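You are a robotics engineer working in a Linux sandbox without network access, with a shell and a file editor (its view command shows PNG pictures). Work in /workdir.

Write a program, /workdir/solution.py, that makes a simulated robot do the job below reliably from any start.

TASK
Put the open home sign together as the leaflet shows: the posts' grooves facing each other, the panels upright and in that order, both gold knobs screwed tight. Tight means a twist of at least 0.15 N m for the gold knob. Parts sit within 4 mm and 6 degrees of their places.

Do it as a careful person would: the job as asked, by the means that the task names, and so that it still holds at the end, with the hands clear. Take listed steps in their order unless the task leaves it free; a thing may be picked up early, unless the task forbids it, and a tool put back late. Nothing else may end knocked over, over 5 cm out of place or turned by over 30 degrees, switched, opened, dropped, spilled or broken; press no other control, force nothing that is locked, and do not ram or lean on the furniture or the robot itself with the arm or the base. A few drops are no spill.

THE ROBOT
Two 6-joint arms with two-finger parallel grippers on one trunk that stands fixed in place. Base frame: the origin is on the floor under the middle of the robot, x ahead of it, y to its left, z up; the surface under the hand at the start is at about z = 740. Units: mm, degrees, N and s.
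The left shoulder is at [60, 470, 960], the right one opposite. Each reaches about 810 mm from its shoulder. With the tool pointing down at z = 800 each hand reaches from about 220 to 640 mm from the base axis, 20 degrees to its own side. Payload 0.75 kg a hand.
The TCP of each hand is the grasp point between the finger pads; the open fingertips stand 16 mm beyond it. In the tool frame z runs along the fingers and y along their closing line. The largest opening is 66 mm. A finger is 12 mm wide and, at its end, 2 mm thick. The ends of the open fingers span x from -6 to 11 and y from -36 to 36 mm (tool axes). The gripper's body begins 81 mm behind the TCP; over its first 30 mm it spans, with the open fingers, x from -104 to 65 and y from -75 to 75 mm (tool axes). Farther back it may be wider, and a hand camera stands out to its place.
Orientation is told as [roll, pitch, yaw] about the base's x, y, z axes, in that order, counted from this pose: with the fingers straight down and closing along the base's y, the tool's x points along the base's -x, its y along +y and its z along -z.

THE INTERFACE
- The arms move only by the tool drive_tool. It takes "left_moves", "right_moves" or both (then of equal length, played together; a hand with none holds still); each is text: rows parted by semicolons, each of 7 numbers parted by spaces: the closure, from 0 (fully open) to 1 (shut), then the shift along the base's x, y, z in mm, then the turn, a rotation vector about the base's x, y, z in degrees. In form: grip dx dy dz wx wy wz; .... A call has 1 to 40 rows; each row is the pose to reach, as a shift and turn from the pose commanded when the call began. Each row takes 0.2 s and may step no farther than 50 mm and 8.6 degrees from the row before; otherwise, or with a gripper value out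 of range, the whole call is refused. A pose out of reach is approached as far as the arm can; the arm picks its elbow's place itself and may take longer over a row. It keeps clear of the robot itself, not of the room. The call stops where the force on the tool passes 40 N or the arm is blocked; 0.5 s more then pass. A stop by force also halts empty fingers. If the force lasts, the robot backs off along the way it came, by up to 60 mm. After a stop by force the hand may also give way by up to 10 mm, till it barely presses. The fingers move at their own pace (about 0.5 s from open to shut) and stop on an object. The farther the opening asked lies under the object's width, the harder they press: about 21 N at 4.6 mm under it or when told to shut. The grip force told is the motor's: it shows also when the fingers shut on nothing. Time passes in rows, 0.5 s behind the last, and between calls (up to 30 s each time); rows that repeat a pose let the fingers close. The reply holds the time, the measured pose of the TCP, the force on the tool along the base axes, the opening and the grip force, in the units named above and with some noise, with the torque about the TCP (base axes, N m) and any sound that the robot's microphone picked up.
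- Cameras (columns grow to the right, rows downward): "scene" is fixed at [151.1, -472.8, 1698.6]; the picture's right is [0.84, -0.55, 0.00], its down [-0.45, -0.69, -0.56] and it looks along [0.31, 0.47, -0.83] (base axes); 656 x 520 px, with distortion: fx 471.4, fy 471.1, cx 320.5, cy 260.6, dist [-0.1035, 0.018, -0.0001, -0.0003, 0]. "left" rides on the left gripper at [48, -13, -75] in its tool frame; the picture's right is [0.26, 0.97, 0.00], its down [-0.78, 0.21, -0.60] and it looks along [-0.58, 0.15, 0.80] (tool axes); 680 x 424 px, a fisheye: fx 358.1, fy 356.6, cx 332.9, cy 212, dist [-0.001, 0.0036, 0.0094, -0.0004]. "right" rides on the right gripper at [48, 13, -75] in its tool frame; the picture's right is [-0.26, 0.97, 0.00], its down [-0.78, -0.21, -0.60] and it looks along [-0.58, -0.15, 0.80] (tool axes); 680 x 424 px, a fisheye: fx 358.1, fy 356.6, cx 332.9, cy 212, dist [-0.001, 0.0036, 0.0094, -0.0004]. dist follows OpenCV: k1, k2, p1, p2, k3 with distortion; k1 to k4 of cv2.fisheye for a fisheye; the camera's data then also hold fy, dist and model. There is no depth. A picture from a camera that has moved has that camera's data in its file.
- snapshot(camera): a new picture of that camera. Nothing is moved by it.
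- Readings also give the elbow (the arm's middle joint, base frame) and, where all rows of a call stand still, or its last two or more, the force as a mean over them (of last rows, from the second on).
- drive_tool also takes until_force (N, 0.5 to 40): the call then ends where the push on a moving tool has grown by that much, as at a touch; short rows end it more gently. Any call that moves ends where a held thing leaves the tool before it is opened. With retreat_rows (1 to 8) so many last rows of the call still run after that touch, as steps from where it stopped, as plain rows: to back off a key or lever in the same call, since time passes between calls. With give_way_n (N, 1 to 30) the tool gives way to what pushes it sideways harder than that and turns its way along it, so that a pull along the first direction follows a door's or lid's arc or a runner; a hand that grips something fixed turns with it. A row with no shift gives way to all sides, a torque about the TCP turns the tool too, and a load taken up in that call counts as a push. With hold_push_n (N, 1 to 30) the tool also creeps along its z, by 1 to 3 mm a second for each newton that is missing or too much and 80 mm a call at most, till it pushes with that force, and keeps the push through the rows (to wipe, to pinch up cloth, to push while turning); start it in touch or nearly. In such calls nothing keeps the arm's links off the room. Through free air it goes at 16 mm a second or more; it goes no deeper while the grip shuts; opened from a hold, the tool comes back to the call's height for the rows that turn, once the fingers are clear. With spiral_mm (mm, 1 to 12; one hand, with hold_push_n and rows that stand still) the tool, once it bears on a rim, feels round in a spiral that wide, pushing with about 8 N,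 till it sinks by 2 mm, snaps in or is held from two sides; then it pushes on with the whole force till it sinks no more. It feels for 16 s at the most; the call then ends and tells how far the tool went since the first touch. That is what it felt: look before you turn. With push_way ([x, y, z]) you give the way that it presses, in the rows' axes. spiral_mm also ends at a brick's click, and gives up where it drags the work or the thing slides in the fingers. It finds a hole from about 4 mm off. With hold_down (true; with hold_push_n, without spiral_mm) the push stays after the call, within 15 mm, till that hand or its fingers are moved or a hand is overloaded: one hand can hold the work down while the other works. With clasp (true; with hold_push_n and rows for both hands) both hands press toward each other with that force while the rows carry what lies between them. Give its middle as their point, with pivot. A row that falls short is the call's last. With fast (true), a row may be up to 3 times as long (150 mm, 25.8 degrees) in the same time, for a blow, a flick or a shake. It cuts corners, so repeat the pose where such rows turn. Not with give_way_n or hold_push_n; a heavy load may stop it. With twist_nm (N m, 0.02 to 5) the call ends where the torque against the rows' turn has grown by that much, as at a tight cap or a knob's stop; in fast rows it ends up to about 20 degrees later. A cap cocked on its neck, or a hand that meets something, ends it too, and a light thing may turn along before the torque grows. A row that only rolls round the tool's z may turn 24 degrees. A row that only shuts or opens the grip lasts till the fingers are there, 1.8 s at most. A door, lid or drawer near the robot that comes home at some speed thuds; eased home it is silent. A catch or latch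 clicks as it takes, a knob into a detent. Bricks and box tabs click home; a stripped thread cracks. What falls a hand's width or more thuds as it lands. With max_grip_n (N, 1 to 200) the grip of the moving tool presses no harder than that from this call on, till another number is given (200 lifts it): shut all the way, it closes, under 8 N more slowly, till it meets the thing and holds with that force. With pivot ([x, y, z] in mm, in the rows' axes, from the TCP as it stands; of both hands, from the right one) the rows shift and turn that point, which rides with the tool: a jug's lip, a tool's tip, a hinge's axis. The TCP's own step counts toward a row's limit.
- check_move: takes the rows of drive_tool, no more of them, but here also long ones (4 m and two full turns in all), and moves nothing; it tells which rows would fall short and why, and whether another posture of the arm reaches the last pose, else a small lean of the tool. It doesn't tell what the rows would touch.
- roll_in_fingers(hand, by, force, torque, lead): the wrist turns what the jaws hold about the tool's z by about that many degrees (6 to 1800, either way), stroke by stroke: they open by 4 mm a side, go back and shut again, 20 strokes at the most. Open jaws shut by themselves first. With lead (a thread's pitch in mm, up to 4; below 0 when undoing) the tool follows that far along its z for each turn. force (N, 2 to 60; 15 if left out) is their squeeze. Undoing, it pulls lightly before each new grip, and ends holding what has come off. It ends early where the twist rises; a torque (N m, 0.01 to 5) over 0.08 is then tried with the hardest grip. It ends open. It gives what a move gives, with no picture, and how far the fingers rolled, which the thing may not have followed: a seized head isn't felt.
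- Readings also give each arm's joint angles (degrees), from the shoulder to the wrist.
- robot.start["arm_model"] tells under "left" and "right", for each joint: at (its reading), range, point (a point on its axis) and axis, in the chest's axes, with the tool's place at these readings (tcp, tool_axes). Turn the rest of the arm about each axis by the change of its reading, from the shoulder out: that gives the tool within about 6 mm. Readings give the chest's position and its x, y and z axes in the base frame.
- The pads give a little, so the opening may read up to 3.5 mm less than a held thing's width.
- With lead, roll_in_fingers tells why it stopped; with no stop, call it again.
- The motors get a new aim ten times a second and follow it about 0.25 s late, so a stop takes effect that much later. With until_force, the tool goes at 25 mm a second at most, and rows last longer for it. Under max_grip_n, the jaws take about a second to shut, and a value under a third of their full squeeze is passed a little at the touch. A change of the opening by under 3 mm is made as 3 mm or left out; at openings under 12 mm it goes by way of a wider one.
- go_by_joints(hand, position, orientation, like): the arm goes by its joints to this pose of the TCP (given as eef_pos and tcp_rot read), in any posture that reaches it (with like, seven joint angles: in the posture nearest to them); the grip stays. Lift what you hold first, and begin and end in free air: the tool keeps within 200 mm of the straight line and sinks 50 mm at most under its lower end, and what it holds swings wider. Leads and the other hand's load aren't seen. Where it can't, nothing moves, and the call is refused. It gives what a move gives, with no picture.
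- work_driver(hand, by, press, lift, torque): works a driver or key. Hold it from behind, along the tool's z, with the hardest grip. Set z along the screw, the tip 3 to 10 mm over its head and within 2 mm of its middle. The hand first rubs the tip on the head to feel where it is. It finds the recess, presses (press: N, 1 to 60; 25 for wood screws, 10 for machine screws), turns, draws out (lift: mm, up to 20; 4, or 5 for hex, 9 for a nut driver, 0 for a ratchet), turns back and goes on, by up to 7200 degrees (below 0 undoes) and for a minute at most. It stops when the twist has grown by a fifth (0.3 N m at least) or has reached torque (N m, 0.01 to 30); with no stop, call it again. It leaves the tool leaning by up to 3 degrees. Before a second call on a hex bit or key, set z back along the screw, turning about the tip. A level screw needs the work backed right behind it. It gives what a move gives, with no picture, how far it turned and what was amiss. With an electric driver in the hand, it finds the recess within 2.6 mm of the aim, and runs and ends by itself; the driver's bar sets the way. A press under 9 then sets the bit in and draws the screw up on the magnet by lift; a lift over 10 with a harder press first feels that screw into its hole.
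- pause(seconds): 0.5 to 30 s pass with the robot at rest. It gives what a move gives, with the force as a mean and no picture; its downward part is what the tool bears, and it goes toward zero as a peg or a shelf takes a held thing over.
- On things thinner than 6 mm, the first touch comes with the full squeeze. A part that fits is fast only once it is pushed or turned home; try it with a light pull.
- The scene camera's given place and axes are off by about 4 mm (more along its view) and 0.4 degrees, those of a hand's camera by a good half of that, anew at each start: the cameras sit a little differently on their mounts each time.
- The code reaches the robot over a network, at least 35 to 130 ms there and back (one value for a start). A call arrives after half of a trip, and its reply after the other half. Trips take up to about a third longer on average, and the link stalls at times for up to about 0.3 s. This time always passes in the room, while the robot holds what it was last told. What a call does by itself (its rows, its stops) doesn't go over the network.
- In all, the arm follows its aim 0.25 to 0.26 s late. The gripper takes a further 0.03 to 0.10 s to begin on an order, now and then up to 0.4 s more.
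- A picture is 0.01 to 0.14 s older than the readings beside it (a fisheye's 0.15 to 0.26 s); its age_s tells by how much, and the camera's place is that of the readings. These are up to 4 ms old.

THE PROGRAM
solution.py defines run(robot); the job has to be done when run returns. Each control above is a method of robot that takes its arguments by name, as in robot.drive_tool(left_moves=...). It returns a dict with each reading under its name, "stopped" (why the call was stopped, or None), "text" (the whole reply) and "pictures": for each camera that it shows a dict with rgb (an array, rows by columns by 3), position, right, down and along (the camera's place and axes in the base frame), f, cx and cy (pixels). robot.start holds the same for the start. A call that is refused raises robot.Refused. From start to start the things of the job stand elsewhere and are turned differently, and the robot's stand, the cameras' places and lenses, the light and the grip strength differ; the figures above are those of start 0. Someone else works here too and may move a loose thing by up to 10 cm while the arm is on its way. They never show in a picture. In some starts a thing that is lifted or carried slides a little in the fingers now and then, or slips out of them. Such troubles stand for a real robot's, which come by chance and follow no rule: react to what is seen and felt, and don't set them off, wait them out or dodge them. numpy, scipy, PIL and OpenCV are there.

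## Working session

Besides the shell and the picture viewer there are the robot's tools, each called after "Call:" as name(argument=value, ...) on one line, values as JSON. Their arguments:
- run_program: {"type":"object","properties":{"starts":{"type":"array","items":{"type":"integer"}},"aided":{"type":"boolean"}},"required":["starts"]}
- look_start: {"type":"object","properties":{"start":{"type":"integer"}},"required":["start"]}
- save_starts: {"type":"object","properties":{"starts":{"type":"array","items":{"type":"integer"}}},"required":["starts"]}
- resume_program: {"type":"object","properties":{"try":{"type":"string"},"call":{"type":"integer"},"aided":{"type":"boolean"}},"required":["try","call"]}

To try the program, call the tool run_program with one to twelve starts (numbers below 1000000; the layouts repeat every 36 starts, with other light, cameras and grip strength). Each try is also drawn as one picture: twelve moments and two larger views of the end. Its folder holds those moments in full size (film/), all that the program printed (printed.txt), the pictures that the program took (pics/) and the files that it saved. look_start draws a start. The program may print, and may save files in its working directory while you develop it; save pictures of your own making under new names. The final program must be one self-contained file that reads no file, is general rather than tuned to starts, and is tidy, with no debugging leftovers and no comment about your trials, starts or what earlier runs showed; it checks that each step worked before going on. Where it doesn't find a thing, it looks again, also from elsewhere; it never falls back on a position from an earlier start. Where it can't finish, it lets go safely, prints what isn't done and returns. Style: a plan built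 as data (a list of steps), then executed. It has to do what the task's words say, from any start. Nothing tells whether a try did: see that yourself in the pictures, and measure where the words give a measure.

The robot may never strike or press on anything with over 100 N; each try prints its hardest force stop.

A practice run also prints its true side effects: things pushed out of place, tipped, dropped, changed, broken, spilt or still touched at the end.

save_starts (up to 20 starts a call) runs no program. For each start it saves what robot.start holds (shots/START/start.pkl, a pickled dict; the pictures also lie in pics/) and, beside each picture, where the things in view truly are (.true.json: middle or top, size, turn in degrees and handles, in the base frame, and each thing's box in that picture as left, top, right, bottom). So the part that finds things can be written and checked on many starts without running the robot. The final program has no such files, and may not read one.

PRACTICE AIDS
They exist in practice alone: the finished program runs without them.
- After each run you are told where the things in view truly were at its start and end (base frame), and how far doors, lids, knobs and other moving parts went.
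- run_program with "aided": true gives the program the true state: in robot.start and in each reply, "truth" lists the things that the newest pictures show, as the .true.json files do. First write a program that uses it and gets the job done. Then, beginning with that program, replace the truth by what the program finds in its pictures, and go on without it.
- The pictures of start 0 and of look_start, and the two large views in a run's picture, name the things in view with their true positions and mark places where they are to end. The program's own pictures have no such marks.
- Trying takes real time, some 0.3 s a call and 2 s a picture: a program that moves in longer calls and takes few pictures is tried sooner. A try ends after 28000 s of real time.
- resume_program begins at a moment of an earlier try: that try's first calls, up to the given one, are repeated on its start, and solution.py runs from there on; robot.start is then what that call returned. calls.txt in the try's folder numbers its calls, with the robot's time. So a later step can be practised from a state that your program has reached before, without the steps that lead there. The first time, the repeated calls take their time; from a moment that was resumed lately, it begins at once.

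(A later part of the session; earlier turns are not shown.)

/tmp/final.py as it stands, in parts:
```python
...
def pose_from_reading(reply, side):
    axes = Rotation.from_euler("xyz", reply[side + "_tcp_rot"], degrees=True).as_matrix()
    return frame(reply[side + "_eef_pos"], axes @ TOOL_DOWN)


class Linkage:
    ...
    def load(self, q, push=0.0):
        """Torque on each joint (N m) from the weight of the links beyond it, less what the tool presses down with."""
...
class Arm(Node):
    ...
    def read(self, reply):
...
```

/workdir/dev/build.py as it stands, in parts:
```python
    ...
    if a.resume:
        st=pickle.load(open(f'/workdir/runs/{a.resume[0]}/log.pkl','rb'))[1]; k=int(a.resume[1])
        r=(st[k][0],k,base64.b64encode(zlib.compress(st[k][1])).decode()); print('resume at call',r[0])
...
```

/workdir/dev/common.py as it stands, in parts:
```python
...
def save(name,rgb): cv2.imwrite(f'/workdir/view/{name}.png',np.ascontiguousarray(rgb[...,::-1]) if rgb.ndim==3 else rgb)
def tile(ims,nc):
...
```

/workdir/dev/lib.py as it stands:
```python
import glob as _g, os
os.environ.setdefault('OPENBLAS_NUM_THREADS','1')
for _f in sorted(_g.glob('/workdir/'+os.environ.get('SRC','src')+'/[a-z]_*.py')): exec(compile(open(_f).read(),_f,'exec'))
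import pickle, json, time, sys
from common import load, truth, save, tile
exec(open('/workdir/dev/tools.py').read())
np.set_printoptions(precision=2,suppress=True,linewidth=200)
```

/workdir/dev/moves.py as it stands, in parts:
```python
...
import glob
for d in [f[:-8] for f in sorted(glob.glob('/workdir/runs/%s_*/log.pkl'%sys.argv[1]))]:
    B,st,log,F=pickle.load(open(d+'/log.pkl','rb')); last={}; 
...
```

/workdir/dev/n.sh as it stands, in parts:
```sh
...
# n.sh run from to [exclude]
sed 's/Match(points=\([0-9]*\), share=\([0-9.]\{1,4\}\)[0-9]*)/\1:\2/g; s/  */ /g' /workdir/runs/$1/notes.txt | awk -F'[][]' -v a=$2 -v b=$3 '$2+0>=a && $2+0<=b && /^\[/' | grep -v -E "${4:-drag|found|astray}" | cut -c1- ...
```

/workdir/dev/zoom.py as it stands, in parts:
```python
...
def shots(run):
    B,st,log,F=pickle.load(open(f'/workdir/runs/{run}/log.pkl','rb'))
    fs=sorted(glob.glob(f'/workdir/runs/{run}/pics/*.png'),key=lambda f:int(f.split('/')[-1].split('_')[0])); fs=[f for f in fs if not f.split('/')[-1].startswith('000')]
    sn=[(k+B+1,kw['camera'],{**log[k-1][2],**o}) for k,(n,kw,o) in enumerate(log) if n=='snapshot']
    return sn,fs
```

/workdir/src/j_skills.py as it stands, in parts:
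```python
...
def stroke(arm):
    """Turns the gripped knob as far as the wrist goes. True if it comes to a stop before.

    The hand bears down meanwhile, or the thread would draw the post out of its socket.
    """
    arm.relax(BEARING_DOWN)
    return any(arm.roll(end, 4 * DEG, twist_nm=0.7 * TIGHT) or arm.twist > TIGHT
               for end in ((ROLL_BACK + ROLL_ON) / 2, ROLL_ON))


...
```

Call:
run_program(starts=[200,201,202,203,204,205,206,207,208,209,210,211], aided=false)

```text
start 200: the program ran to its end; ended at 1665 s after 737 calls; force stops 0; side effects: none; picture: runs/032_start200/film.png
truly, at the start (base frame, mm): black sign foot middle [454.0, 31.0, 752.0], turned 7.0 degrees; white grooved post middle [330.0, 183.0, 833.0], turned -102.0 degrees; white grooved post middle [408.0, 166.0, 833.0], turned -102.0 degrees; white times panel middle [495.0, -236.0, 764.0], turned -109.0 degrees; blue sale panel middle [609.0, -276.0, 782.0], turned -109.0 degrees; red open home panel middle [552.0, -256.0, 766.0], turned -109.0 degrees; white top rail middle [581.0, 478.0, 746.0], turned -71.0 degrees; gold knob middle [296.0, -158.0, 754.0], turned 78.0 degrees; gold knob middle [495.0, 162.0, 754.0], turned -111.0 degrees; post block middle [369.0, 174.0, 754.0], turned -102.0 degrees; panel stand middle [552.0, -256.0, 749.0], turned -109.0 degrees
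truly, at the end (base frame, mm): black sign foot middle [330.0, -47.0, 752.0], turned 82.0 degrees; white grooved post middle [345.0, 52.0, 833.0], turned -101.0 degrees; white grooved post middle [316.0, -146.0, 833.0], turned 81.0 degrees; white times panel middle [330.0, -47.0, 780.0], turned -98.0 degrees; blue sale panel middle [330.0, -47.0, 830.0], turned -98.0 degrees; red open home panel middle [330.0, -47.0, 882.0], turned -98.0 degrees; white top rail middle [331.0, -47.0, 907.0], turned -98.0 degrees; gold knob middle [316.0, -146.0, 927.0], turned 154.0 degrees; gold knob middle [345.0, 52.0, 927.0], turned -5.0 degrees
The sign is put together.

start 201: the program ran to its end; ended at 1751 s after 754 calls; force stops 0; side effects: none; picture: runs/032_start201/film.png
truly, at the start (base frame, mm): black sign foot middle [404.0, -59.0, 752.0], turned -127.0 degrees; white grooved post middle [470.0, 160.0, 833.0], turned -62.0 degrees; white grooved post middle [541.0, 197.0, 833.0], turned -62.0 degrees; white times panel middle [436.0, -452.0, 764.0], turned -64.0 degrees; blue sale panel middle [544.0, -399.0, 782.0], turned -64.0 degrees; red open home panel middle [490.0, -425.0, 766.0], turned -64.0 degrees; white top rail middle [487.0, 334.0, 746.0], turned 12.0 degrees; gold knob middle [573.0, -103.0, 754.0], turned -132.0 degrees; gold knob middle [385.0, -250.0, 754.0], turned 66.0 degrees; panel stand middle [490.0, -425.0, 749.0], turned -64.0 degrees; post block middle [505.0, 178.0, 754.0], turned -62.0 degrees; sign leaflet middle [780.0, -13.0, 873.0], turned -97.0 degrees
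truly, at the end (base frame, mm): black sign foot middle [346.0, -27.0, 752.0], turned -101.0 degrees; white grooved post middle [327.0, -125.0, 834.0], turned 77.0 degrees; white grooved post middle [366.0, 71.0, 833.0], turned -104.0 degrees; white times panel middle [347.0, -27.0, 780.0], turned -101.0 degrees; blue sale panel middle [346.0, -27.0, 830.0], turned -101.0 degrees; red open home panel middle [346.0, -27.0, 882.0], turned -101.0 degrees; white top rail middle [346.0, -27.0, 907.0], turned 79.0 degrees; gold knob middle [366.0, 71.0, 927.0], turned -24.0 degrees; gold knob middle [327.0, -125.0, 928.0], turned -106.0 degrees
The sign is put together.

start 202: the program ran to its end; ended at 1652 s after 707 calls; force stops 0; side effects: none; picture: runs/032_start202/film.png
truly, at the start (base frame, mm): black sign foot middle [465.0, -62.0, 752.0], turned 64.0 degrees; white grooved post middle [426.0, 194.0, 833.0], turned -97.0 degrees; white grooved post middle [506.0, 185.0, 833.0], turned -97.0 degrees; white times panel middle [422.0, -357.0, 764.0], turned -107.0 degrees; blue sale panel middle [536.0, -392.0, 782.0], turned -107.0 degrees; red open home panel middle [479.0, -374.0, 766.0], turned -107.0 degrees; white top rail middle [347.0, 329.0, 746.0], turned 153.0 degrees; gold knob middle [264.0, 135.0, 754.0], turned -104.0 degrees; gold knob middle [333.0, -351.0, 754.0], turned -26.0 degrees; panel stand middle [479.0, -374.0, 749.0], turned -107.0 degrees; post block middle [466.0, 190.0, 754.0], turned -97.0 degrees; sign leaflet middle [763.0, -62.0, 873.0], turned -88.0 degrees
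truly, at the end (base frame, mm): black sign foot middle [335.0, 5.0, 752.0], turned 72.0 degrees; white grooved post middle [303.0, -89.0, 833.0], turned 70.0 degrees; white grooved post middle [366.0, 100.0, 833.0], turned -111.0 degrees; white times panel middle [334.0, 5.0, 780.0], turned 72.0 degrees; blue sale panel middle [334.0, 5.0, 830.0], turned 72.0 degrees; red open home panel middle [334.0, 5.0, 882.0], turned 72.0 degrees; white top rail middle [334.0, 5.0, 907.0], turned -108.0 degrees; gold knob middle [366.0, 100.0, 927.0], turned 155.0 degrees; gold knob middle [303.0, -89.0, 927.0], turned 146.0 degrees
The sign is put together.

start 203: the program ran to its end; ended at 1776 s after 793 calls; force stops 0; side effects: none; picture: runs/032_start203/film.png
truly, at the start (base frame, mm): black sign foot middle [488.0, 89.0, 752.0], turned 144.0 degrees; white grooved post middle [337.0, 303.0, 833.0], turned -94.0 degrees; white grooved post middle [416.0, 297.0, 833.0], turned -94.0 degrees; white times panel middle [419.0, -246.0, 764.0], turned -93.0 degrees; blue sale panel middle [539.0, -252.0, 782.0], turned -93.0 degrees; red open home panel middle [479.0, -249.0, 766.0], turned -93.0 degrees; white top rail middle [432.0, 420.0, 746.0], turned -22.0 degrees; gold knob middle [370.0, -115.0, 754.0], turned 106.0 degrees; gold knob middle [310.0, 156.0, 754.0], turned -97.0 degrees; post block middle [377.0, 300.0, 754.0], turned -94.0 degrees; panel stand middle [479.0, -249.0, 749.0], turned -93.0 degrees; sign leaflet middle [757.0, 149.0, 873.0], turned -93.0 degrees
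truly, at the end (base frame, mm): black sign foot middle [330.0, 67.0, 752.0], turned 106.0 degrees; white grooved post middle [303.0, 163.0, 833.0], turned -77.0 degrees; white top rail middle [330.0, 67.0, 907.0], turned -74.0 degrees; gold knob middle [357.0, -30.0, 927.0], turned -176.0 degrees; gold knob middle [303.0, 163.0, 927.0], turned 4.0 degrees
The sign is put together.

start 204: the program ran to its end; ended at 1666 s after 739 calls; force stops 0; side effects: none; picture: runs/032_start204/film.png
truly, at the start (base frame, mm): black sign foot middle [417.0, -191.0, 752.0], turned -13.0 degrees; white grooved post middle [390.0, 51.0, 833.0], turned -112.0 degrees; white grooved post middle [465.0, 22.0, 833.0], turned -112.0 degrees; white times panel middle [484.0, -438.0, 764.0], turned -68.0 degrees; blue sale panel middle [595.0, -393.0, 782.0], turned -68.0 degrees; red open home panel middle [539.0, -415.0, 766.0], turned -68.0 degrees; white top rail middle [462.0, 307.0, 746.0], turned 8.0 degrees; gold knob middle [566.0, -18.0, 754.0], turned -172.0 degrees; gold knob middle [603.0, -190.0, 754.0], turned -75.0 degrees; post block middle [428.0, 36.0, 754.0], turned -112.0 degrees; panel stand middle [539.0, -415.0, 749.0], turned -68.0 degrees
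truly, at the end (base frame, mm): black sign foot middle [417.0, -191.0, 752.0], turned -13.0 degrees; white grooved post middle [319.0, -168.0, 834.0], turned -15.0 degrees; white grooved post middle [514.0, -214.0, 834.0], turned 165.0 degrees; white times panel middle [417.0, -191.0, 780.0], turned -13.0 degrees; blue sale panel middle [416.0, -191.0, 830.0], turned -13.0 degrees; red open home panel middle [417.0, -191.0, 882.0], turned -13.0 degrees; white top rail middle [417.0, -191.0, 907.0], turned -13.0 degrees; gold knob middle [320.0, -168.0, 927.0], turned -120.0 degrees; gold knob middle [514.0, -214.0, 927.0], turned -38.0 degrees
The sign is put together.

start 205: the program ran to its end; ended at 2033 s after 928 calls; force stops 0; side effects: none; picture: runs/032_start205/film.png
truly, at the start (base frame, mm): black sign foot middle [607.0, 57.0, 752.0], turned 173.0 degrees; white grooved post middle [512.0, 176.0, 833.0], turned -87.0 degrees; white grooved post middle [592.0, 180.0, 833.0], turned -87.0 degrees; white times panel middle [471.0, -236.0, 764.0], turned -64.0 degrees; blue sale panel middle [579.0, -184.0, 782.0], turned -64.0 degrees; red open home panel middle [525.0, -210.0, 766.0], turned -64.0 degrees; white top rail middle [604.0, 281.0, 746.0], turned -15.0 degrees; gold knob middle [510.0, -56.0, 754.0], turned -29.0 degrees; gold knob middle [409.0, 59.0, 754.0], turned 121.0 degrees; post block middle [552.0, 178.0, 754.0], turned -87.0 degrees; panel stand middle [525.0, -210.0, 749.0], turned -64.0 degrees
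truly, at the end (base frame, mm): black sign foot middle [419.0, 1.0, 752.0], turned -104.0 degrees; white grooved post middle [443.0, 98.0, 833.0], turned -106.0 degrees; white grooved post middle [395.0, -96.0, 833.0], turned 74.0 degrees; white times panel middle [419.0, 1.0, 780.0], turned -104.0 degrees; blue sale panel middle [419.0, 1.0, 830.0], turned -104.0 degrees; red open home panel middle [419.0, 1.0, 882.0], turned -104.0 degrees; white top rail middle [419.0, 1.0, 907.0], turned -104.0 degrees; gold knob middle [395.0, -96.0, 927.0], turned -100.0 degrees; gold knob middle [443.0, 98.0, 927.0], turned -109.0 degrees
Trouble while trying to set the foot within reach: the right arm stopped: stopped in row 9 (right hand): the held thing left the tool; the commanded pose is now the measured one
The sign is put together.

start 206: the program ran to its end; ended at 1670 s after 705 calls; force stops 0; side effects: none; picture: runs/032_start206/film.png
truly, at the start (base frame, mm): black sign foot middle [456.0, -62.0, 752.0], turned -17.0 degrees; white grooved post middle [380.0, 120.0, 833.0], turned -80.0 degrees; white grooved post middle [459.0, 134.0, 833.0], turned -80.0 degrees; white times panel middle [352.0, -343.0, 764.0], turned -121.0 degrees; blue sale panel middle [454.0, -406.0, 782.0], turned -121.0 degrees; red open home panel middle [403.0, -374.0, 766.0], turned -121.0 degrees; white top rail middle [443.0, 317.0, 746.0], turned -14.0 degrees; gold knob middle [332.0, -222.0, 754.0], turned 117.0 degrees; gold knob middle [565.0, -280.0, 754.0], turned -146.0 degrees; post block middle [420.0, 127.0, 754.0], turned -80.0 degrees; panel stand middle [403.0, -374.0, 749.0], turned -121.0 degrees; sign leaflet middle [751.0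, 18.0, 873.0], turned -90.0 degrees
truly, at the end (base frame, mm): black sign foot middle [407.0, -95.0, 752.0], turned -36.0 degrees; white grooved post middle [487.0, -155.0, 833.0], turned 141.0 degrees; white grooved post middle [326.0, -36.0, 833.0], turned -38.0 degrees; white times panel middle [407.0, -95.0, 780.0], turned -36.0 degrees; blue sale panel middle [407.0, -95.0, 830.0], turned -36.0 degrees; red open home panel middle [407.0, -95.0, 882.0], turned -36.0 degrees; white top rail middle [407.0, -95.0, 907.0], turned 144.0 degrees; gold knob middle [487.0, -155.0, 927.0], turned -48.0 degrees; gold knob middle [326.0, -36.0, 927.0], turned 37.0 degrees
The sign is put together.

start 207: the program ran to its end; ended at 1778 s after 799 calls; force stops 0; side effects: none; picture: runs/032_start207/film.png
truly, at the start (base frame, mm): black sign foot middle [491.0, -42.0, 752.0], turned -152.0 degrees; white grooved post middle [403.0, 175.0, 833.0], turned -90.0 degrees; white grooved post middle [483.0, 174.0, 833.0], turned -90.0 degrees; white times panel middle [388.0, -320.0, 764.0], turned -79.0 degrees; blue sale panel middle [506.0, -297.0, 782.0], turned -79.0 degrees; red open home panel middle [447.0, -309.0, 766.0], turned -79.0 degrees; white top rail middle [428.0, 356.0, 746.0], turned -166.0 degrees; gold knob middle [632.0, 163.0, 754.0], turned -29.0 degrees; gold knob middle [300.0, -223.0, 754.0], turned 70.0 degrees; panel stand middle [447.0, -309.0, 749.0], turned -79.0 degrees; post block middle [443.0, 174.0, 754.0], turned -90.0 degrees
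truly, at the end (base frame, mm): black sign foot middle [356.0, -43.0, 752.0], turned -99.0 degrees; white grooved post middle [340.0, -142.0, 834.0], turned 79.0 degrees; white grooved post middle [370.0, 55.0, 834.0], turned -99.0 degrees; white times panel middle [356.0, -43.0, 780.0], turned -99.0 degrees; blue sale panel middle [355.0, -43.0, 830.0], turned -99.0 degrees; red open home panel middle [355.0, -43.0, 882.0], turned -99.0 degrees; white top rail middle [355.0, -44.0, 907.0], turned 81.0 degrees; gold knob middle [370.0, 55.0, 927.0], turned 139.0 degrees; gold knob middle [339.0, -142.0, 927.0], turned -14.0 degrees
The sign is put together.

start 208: the program ran to its end; ended at 1728 s after 774 calls; force stops 0; side effects: none; picture: runs/032_start208/film.png
truly, at the start (base frame, mm): black sign foot middle [458.0, 22.0, 752.0], turned -179.0 degrees; white grooved post middle [497.0, 342.0, 833.0], turned -93.0 degrees; white grooved post middle [577.0, 338.0, 833.0], turned -93.0 degrees; white times panel middle [365.0, -218.0, 764.0], turned -76.0 degrees; blue sale panel middle [481.0, -189.0, 782.0], turned -76.0 degrees; red open home panel middle [423.0, -204.0, 766.0], turned -76.0 degrees; white top rail middle [550.0, 218.0, 746.0], turned 166.0 degrees; gold knob middle [607.0, -104.0, 754.0], turned -124.0 degrees; gold knob middle [282.0, 13.0, 754.0], turned -154.0 degrees; post block middle [537.0, 340.0, 754.0], turned -93.0 degrees; panel stand middle [423.0, -204.0, 749.0], turned -76.0 degrees
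truly, at the end (base frame, mm): black sign foot middle [323.0, 51.0, 752.0], turned 94.0 degrees; white grooved post middle [331.0, -48.0, 833.0], turned 93.0 degrees; white grooved post middle [316.0, 151.0, 833.0], turned -86.0 degrees; white times panel middle [323.0, 51.0, 780.0], turned -85.0 degrees; blue sale panel middle [323.0, 51.0, 830.0], turned -86.0 degrees; red open home panel middle [323.0, 51.0, 882.0], turned -85.0 degrees; white top rail middle [323.0, 51.0, 907.0], turned 95.0 degrees; gold knob middle [331.0, -48.0, 927.0], turned 33.0 degrees; gold knob middle [316.0, 151.0, 927.0], turned -68.0 degrees
The sign is put together.

start 209: the program ran to its end; ended at 1732 s after 740 calls; force stops 0; side effects: none; picture: runs/032_start209/film.png
truly, at the start (base frame, mm): black sign foot middle [503.0, 20.0, 752.0], turned 160.0 degrees; white grooved post middle [479.0, 327.0, 833.0], turned -112.0 degrees; white grooved post middle [553.0, 297.0, 833.0], turned -112.0 degrees; white times panel middle [449.0, -246.0, 764.0], turned -74.0 degrees; blue sale panel middle [564.0, -213.0, 782.0], turned -74.0 degrees; red open home panel middle [507.0, -229.0, 766.0], turned -74.0 degrees; white top rail middle [433.0, 517.0, 746.0], turned 149.0 degrees; gold knob middle [455.0, 215.0, 754.0], turned 114.0 degrees; gold knob middle [296.0, 111.0, 754.0], turned -17.0 degrees; post block middle [516.0, 312.0, 754.0], turned -112.0 degrees; panel stand middle [507.0, -229.0, 749.0], turned -74.0 degrees
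truly, at the end (base frame, mm): black sign foot middle [333.0, 37.0, 752.0], turned 105.0 degrees; white grooved post middle [308.0, 134.0, 834.0], turned -75.0 degrees; white grooved post middle [358.0, -59.0, 833.0], turned 104.0 degrees; white times panel middle [333.0, 37.0, 780.0], turned -75.0 degrees; blue sale panel middle [333.0, 37.0, 830.0], turned -75.0 degrees; red open home panel middle [333.0, 37.0, 882.0], turned -75.0 degrees; white top rail middle [333.0, 37.0, 907.0], turned 105.0 degrees; gold knob middle [308.0, 134.0, 927.0], turned -162.0 degrees; gold knob middle [358.0, -59.0, 927.0], turned 99.0 degrees
The sign is put together.

start 210: the program ran to its end; ended at 1800 s after 794 calls; force stops 0; side effects: none; picture: runs/032_start210/film.png
truly, at the start (base frame, mm): black sign foot middle [461.0, -59.0, 752.0], turned 141.0 degrees; white grooved post middle [447.0, 166.0, 833.0], turned -75.0 degrees; white grooved post middle [525.0, 186.0, 833.0], turned -75.0 degrees; white times panel middle [426.0, -366.0, 764.0], turned -104.0 degrees; blue sale panel middle [543.0, -395.0, 782.0], turned -104.0 degrees; red open home panel middle [484.0, -381.0, 766.0], turned -104.0 degrees; white top rail middle [515.0, 378.0, 746.0], turned 126.0 degrees; gold knob middle [322.0, 105.0, 754.0], turned 37.0 degrees; gold knob middle [266.0, 56.0, 754.0], turned 150.0 degrees; post block middle [486.0, 176.0, 754.0], turned -75.0 degrees
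truly, at the end (base frame, mm): black sign foot middle [401.0, -55.0, 752.0], turned 125.0 degrees; white grooved post middle [344.0, 27.0, 833.0], turned -57.0 degrees; white grooved post middle [459.0, -136.0, 834.0], turned 123.0 degrees; white times panel middle [401.0, -54.0, 780.0], turned -55.0 degrees; blue sale panel middle [401.0, -55.0, 830.0], turned -55.0 degrees; white top rail middle [401.0, -55.0, 907.0], turned -55.0 degrees; gold knob middle [459.0, -136.0, 928.0], turned -121.0 degrees; gold knob middle [345.0, 27.0, 927.0], turned 15.0 degrees
The sign is put together.

start 211: the program ran to its end; ended at 1838 s after 786 calls; force stops 0; side effects: none; picture: runs/032_start211/film.png
truly, at the start (base frame, mm): black sign foot middle [391.0, 66.0, 752.0], turned -178.0 degrees; white grooved post middle [385.0, 193.0, 833.0], turned -56.0 degrees; white grooved post middle [451.0, 238.0, 833.0], turned -56.0 degrees; white times panel middle [324.0, -219.0, 764.0], turned -79.0 degrees; blue sale panel middle [442.0, -195.0, 782.0], turned -79.0 degrees; red open home panel middle [383.0, -207.0, 766.0], turned -79.0 degrees; white top rail middle [473.0, 439.0, 746.0], turned -10.0 degrees; gold knob middle [510.0, -120.0, 754.0], turned -159.0 degrees; gold knob middle [431.0, -21.0, 754.0], turned 156.0 degrees; panel stand middle [383.0, -207.0, 749.0], turned -79.0 degrees; post block middle [418.0, 215.0, 754.0], turned -56.0 degrees; sign leaflet middle [664.0, -21.0, 873.0], turned -89.0 degrees
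truly, at the end (base frame, mm): black sign foot middle [343.0, 46.0, 752.0], turned -169.0 degrees; white grooved post middle [441.0, 65.0, 833.0], turned -171.0 degrees; white grooved post middle [245.0, 27.0, 833.0], turned 10.0 degrees; white times panel middle [343.0, 46.0, 780.0], turned -169.0 degrees; blue sale panel middle [343.0, 46.0, 830.0], turned -169.0 degrees; red open home panel middle [343.0, 46.0, 882.0], turned -169.0 degrees; white top rail middle [344.0, 46.0, 907.0], turned -169.0 degrees; gold knob middle [245.0, 27.0, 927.0], turned -175.0 degrees; gold knob middle [441.0, 65.0, 927.0], turned -71.0 degrees
The sign is put together.
```

```bash
cd /workdir; cmp solution.py final_032.py.txt && echo "solution.py is the build that was run"; ls runs/032_start203 | head; ls runs/032_start203/pics | tail -8; head -5 runs/032_start203/calls.txt | cut -c1-260; tail -4 runs/032_start203/calls.txt | cut -c1-260; for d in runs/032_*; do echo "$d: $(cat $d/printed.txt | tr '\n' '|' | cut -c1-250)"; done; cat dev/common.py
```

```text
solution.py is the build that was run
calls.txt
film
film.png
pics
printed.txt
solution.py
845_left.json
845_left.png
848_left.json
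848_left.png
851_left.json
851_left.png
854_right.json
854_right.png
1 5.1 s drive_tool
2 11.8 s drive_tool
3 12.9 s pause
4 13.0 s snapshot
5 24.8 s drive_tool
790 1762.8 s pause
791 1762.9 s snapshot
792 1769.0 s drive_tool
793 1775.9 s drive_tool
runs/032_start200: The sign is put together.|
runs/032_start201: The sign is put together.|
runs/032_start202: The sign is put together.|
runs/032_start203: The sign is put together.|
runs/032_start204: The sign is put together.|
runs/032_start205: Trouble while trying to set the foot within reach: the right arm stopped: stopped in row 9 (right hand): the held thing left the tool; the commanded pose is now the measured one|The sign is put together.|
runs/032_start206: The sign is put together.|
runs/032_start207: The sign is put together.|
runs/032_start208: The sign is put together.|
runs/032_start209: The sign is put together.|
runs/032_start210: The sign is put together.|
runs/032_start211: The sign is put together.|
import pickle, json, numpy as np, cv2
def load(s): return pickle.load(open(f'/workdir/shots/{s}/start.pkl','rb'))
def truth(s):
    th={}
    for c in ['scene','left','right']:
        for t in json.load(open(f'/workdir/shots/{s}/pics/000_{c}.true.json'))['things']:
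            th[(t['name'],tuple(t['centre']))]=t
    return [th[k] for k in sorted(th)]
def save(name,rgb): cv2.imwrite(f'/workdir/view/{name}.png',np.ascontiguousarray(rgb[...,::-1]) if rgb.ndim==3 else rgb)
def tile(ims,nc):
    h=max(i.shape[0] for i in ims); w=max(i.shape[1] for i in ims)
    nr=(len(ims)+nc-1)//nc
    out=np.zeros((h*nr,w*nc,3),np.uint8)
    for k,i in enumerate(ims):
        if i.ndim==2: i=np.dstack([i]*3)
        out[k//nc*h:k//nc*h+i.shape[0],k%nc*w:k%nc*w+i.shape[1]]=i
    return out
```

```bash
cd /workdir/dev; cat > endviews.py <<'E'
from lib import *
import glob
ims=[]
for d in sorted(glob.glob('/workdir/runs/%s_*'%sys.argv[1])):
    fs=sorted(glob.glob(d+'/pics/*.png'),key=lambda f:int(f.split('/')[-1].split('_')[0]))[-5:]
    best=None
    for f in fs:
        im=cv2.imread(f)[...,::-1].astype(float)
        red=(im[...,0]>1.7*im[...,1])&(im[...,0]>1.6*im[...,2])&(im[...,0]>60)
        blue=(im[...,2]>1.3*im[...,1])&(im[...,2]>1.3*im[...,0])&(im[...,2]>45)
        if red.sum()>10 and (best is None or min(red.sum()*2,blue.sum())>best[0]):
            best=(min(red.sum()*2,blue.sum()),f,np.median(np.argwhere(red|blue),0).astype(int),im)
    _,f,(v,u),im=best; h=130; v=np.clip(v,h,im.shape[0]-h); u=np.clip(u,h,im.shape[1]-h)
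    c=cv2.resize((255*(im[v-h:v+h,u-h:u+h]/255)**.8).astype(np.uint8),(400,400),interpolation=cv2.INTER_CUBIC)
    cv2.putText(c,d[-3:]+' '+f.split('/')[-1][:-4],(4,20),0,.6,(255,255,0),2); ims.append(c)
save('s',tile(ims,4))
E
python endviews.py 032
```

```text
(no output)
```

View /workdir/view/s.png

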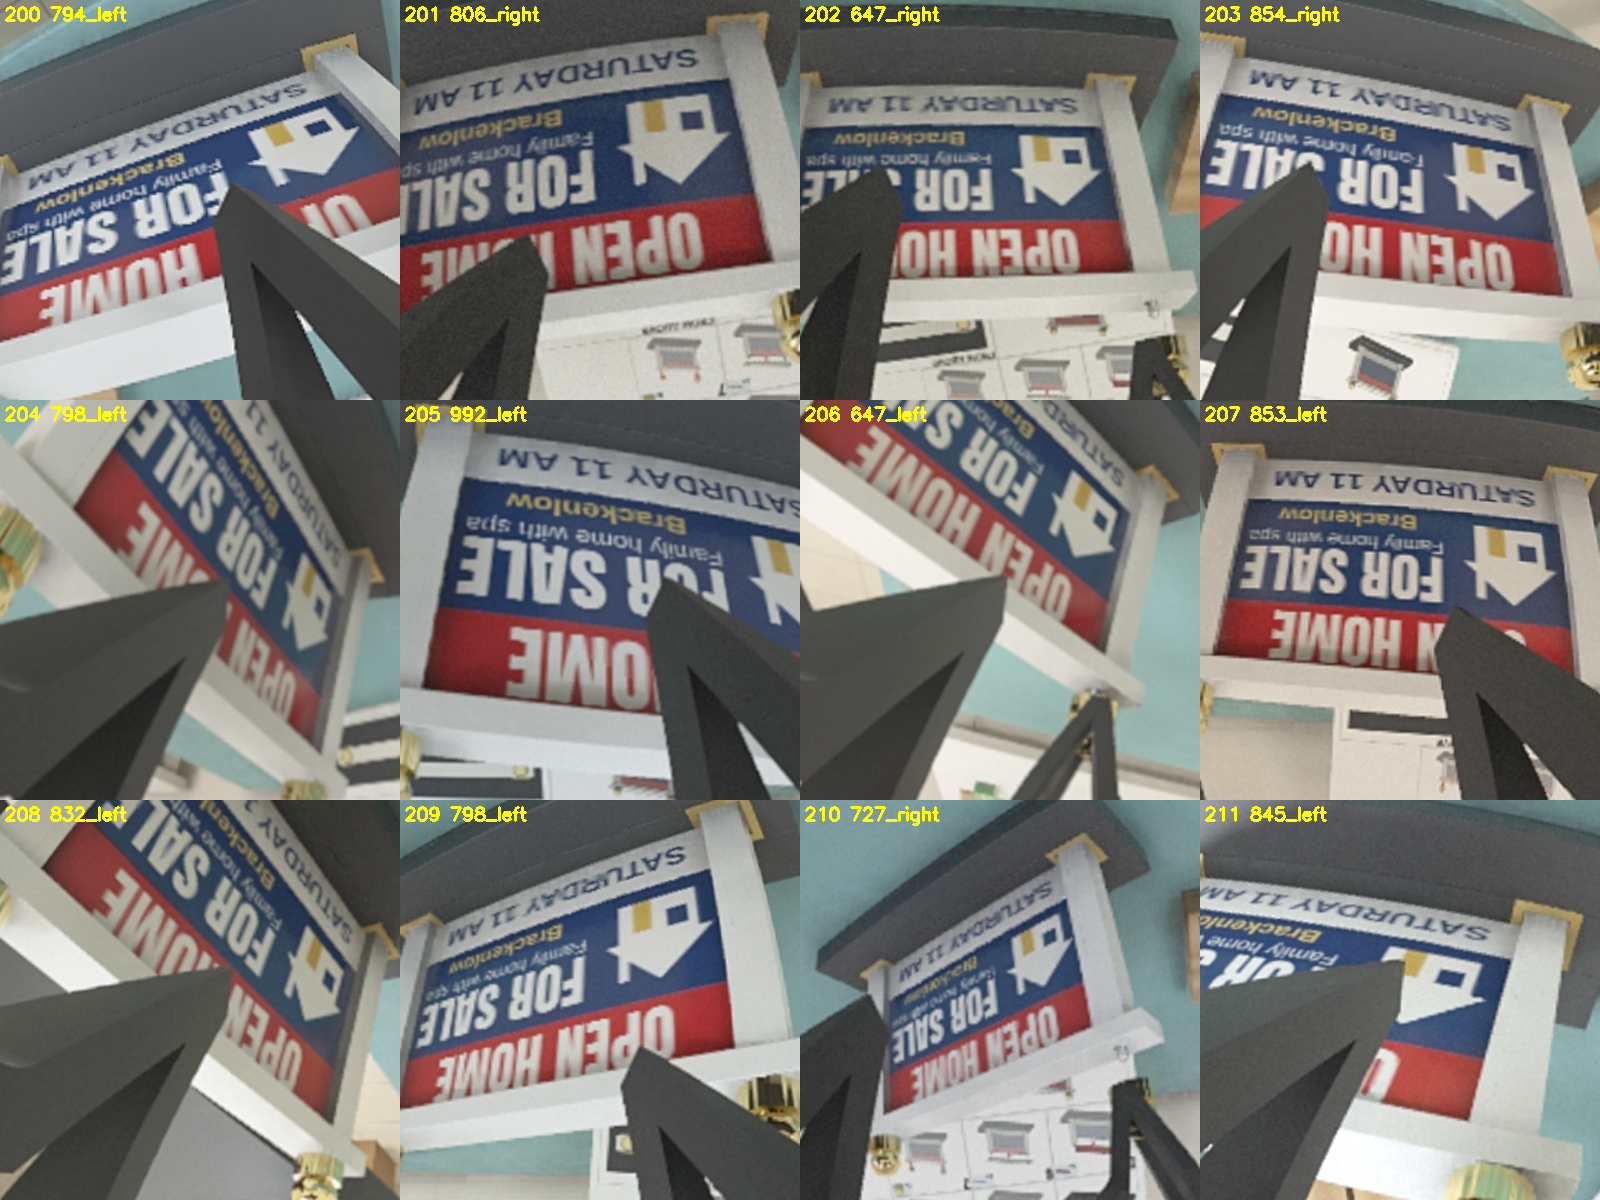

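```bash
cd /workdir/dev; python - <<'E'
from lib import *
import glob,re
rows=[]
for d in sorted(glob.glob('/workdir/runs/031_*')):
    t=open(d+'/notes.txt').read()
    B,st,log,F=pickle.load(open(d+'/log.pkl','rb'))
    free=[]
    for n,kw,o in log:
        if n=='drive_tool' and 'twist_nm' in kw and not o['stopped']:
            s='left' if 'left_moves' in kw else 'right'
            free.append(-pose_from_reading(o,s)[:3,2]@o[s+'_torque'])
    peaks=[]
    for m in re.finditer(r'twists \[([^\]]*)\]',t):
        v=np.array(m.group(1).split(),float)/10; peaks.append(round(float(((v[1:]+v[:-1])/2).max()),2))
    print(d[-2:],'peaks',peaks,'free-running reading median %.2f max %.2f'%(np.median(free),np.max(free)))
fs=sorted(glob.glob('/workdir/runs/032_start205/pics/*.png'),key=lambda f:int(f.split('/')[-1].split('_')[0]))
names=[f.split('/')[-1] for f in fs]; print(names[:45])
k=[i for i,n in enumerate(names) if 'scene' in n and int(n.split('_')[0])>40][0]
ims=[]
for f in fs[k-2:k+4]:
    im=cv2.imread(f)[...,::-1].copy(); im=cv2.resize(im,(540,int(540*im.shape[0]/im.shape[1]))); cv2.putText(im,f.split('/')[-1],(4,20),0,.6,(255,255,0),2); ims.append(im)
save('s',tile(ims,3))
E
```

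```text
48 peaks [0.25, 0.34, 0.34] free-running reading median 0.03 max 0.07
49 peaks [0.36, 0.36] free-running reading median 0.03 max 0.07
50 peaks [0.24, 0.35, 0.33] free-running reading median 0.05 max 0.09
52 peaks [0.33, 0.34] free-running reading median 0.05 max 0.10
53 peaks [0.23, 0.36, 0.33] free-running reading median 0.06 max 0.09
54 peaks [0.36, 0.31] free-running reading median 0.05 max 0.08
55 peaks [0.34, 0.36] free-running reading median 0.05 max 0.10
56 peaks [0.33, 0.36] free-running reading median 0.04 max 0.09
57 peaks [0.35, 0.36] free-running reading median 0.04 max 0.09
58 peaks [0.36, 0.34] free-running reading median 0.04 max 0.07
59 peaks [0.32, 0.36] free-running reading median 0.03 max 0.08
60 peaks [0.36, 0.34] free-running reading median 0.06 max 0.12
['000_scene.png', '000_left.png', '000_right.png', '006_scene.png', '012_left.png', '016_left.png', '020_left.png', '024_left.png', '028_left.png', '034_right.png', '038_right.png', '042_right.png', '046_right.png', '050_right.png', '056_left.png', '061_left.png', '068_left.png', '073_left.png', '086_left.png', '091_right.png', '096_right.png', '112_scene.png', '118_right.png', '121_right.png', '124_right.png', '128_right.png', '132_right.png', '142_right.png', '146_right.png', '157_right.png', '160_right.png', '163_right.png', '168_right.png', '175_right.png', '180_right.png', '191_right.png', '194_right.png', '197_right.png', '202_right.png', '209_right.png', '213_right.png', '223_right.png', '229_left.png', '251_left.png', '256_right.png']
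```

View /workdir/view/s.png

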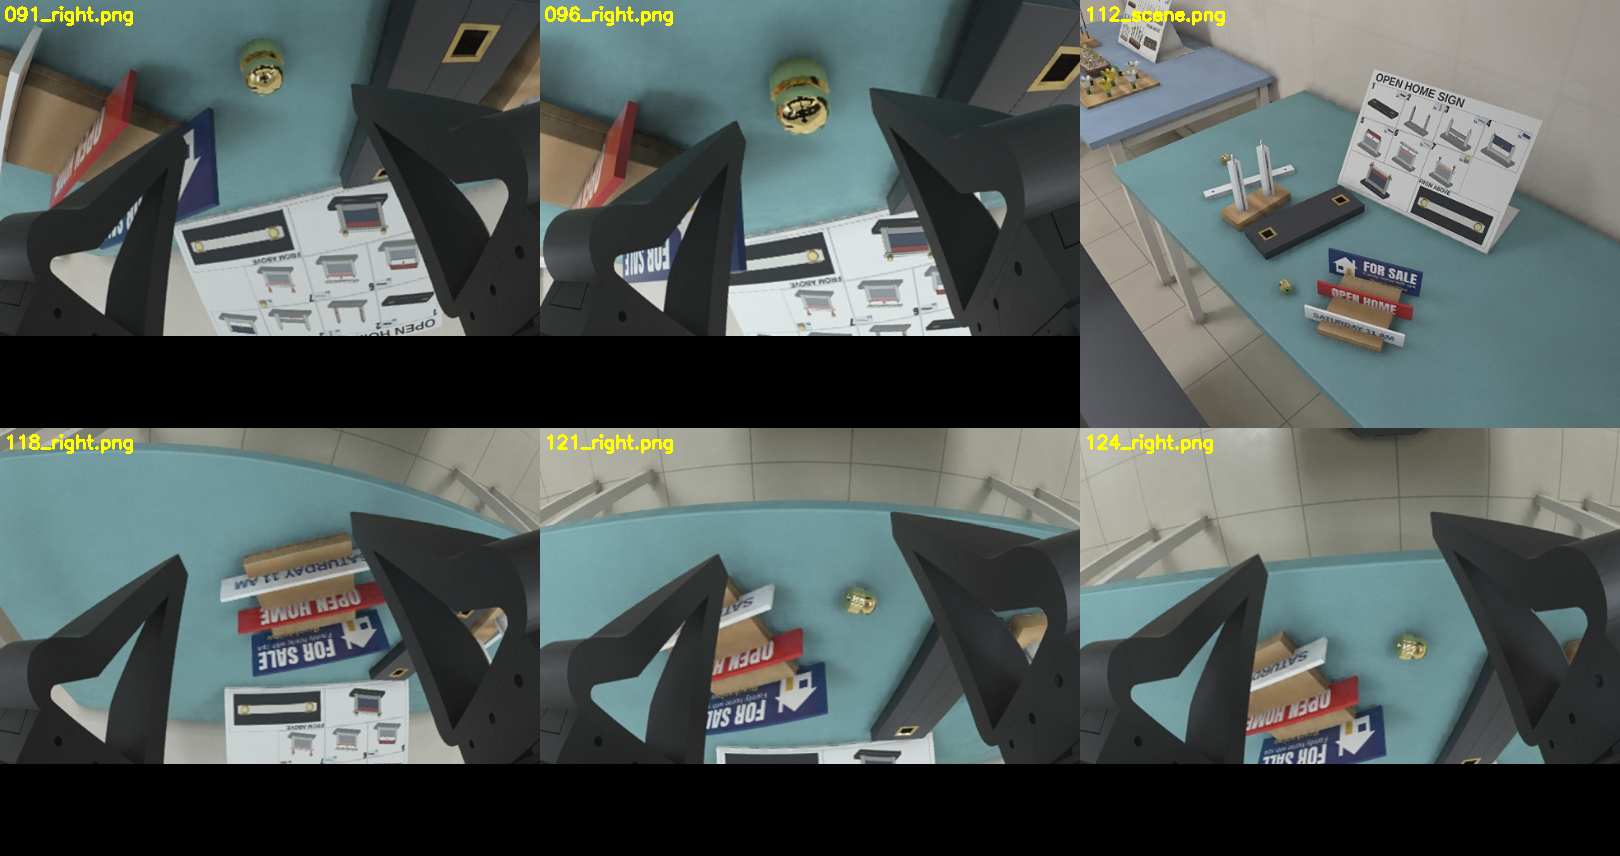

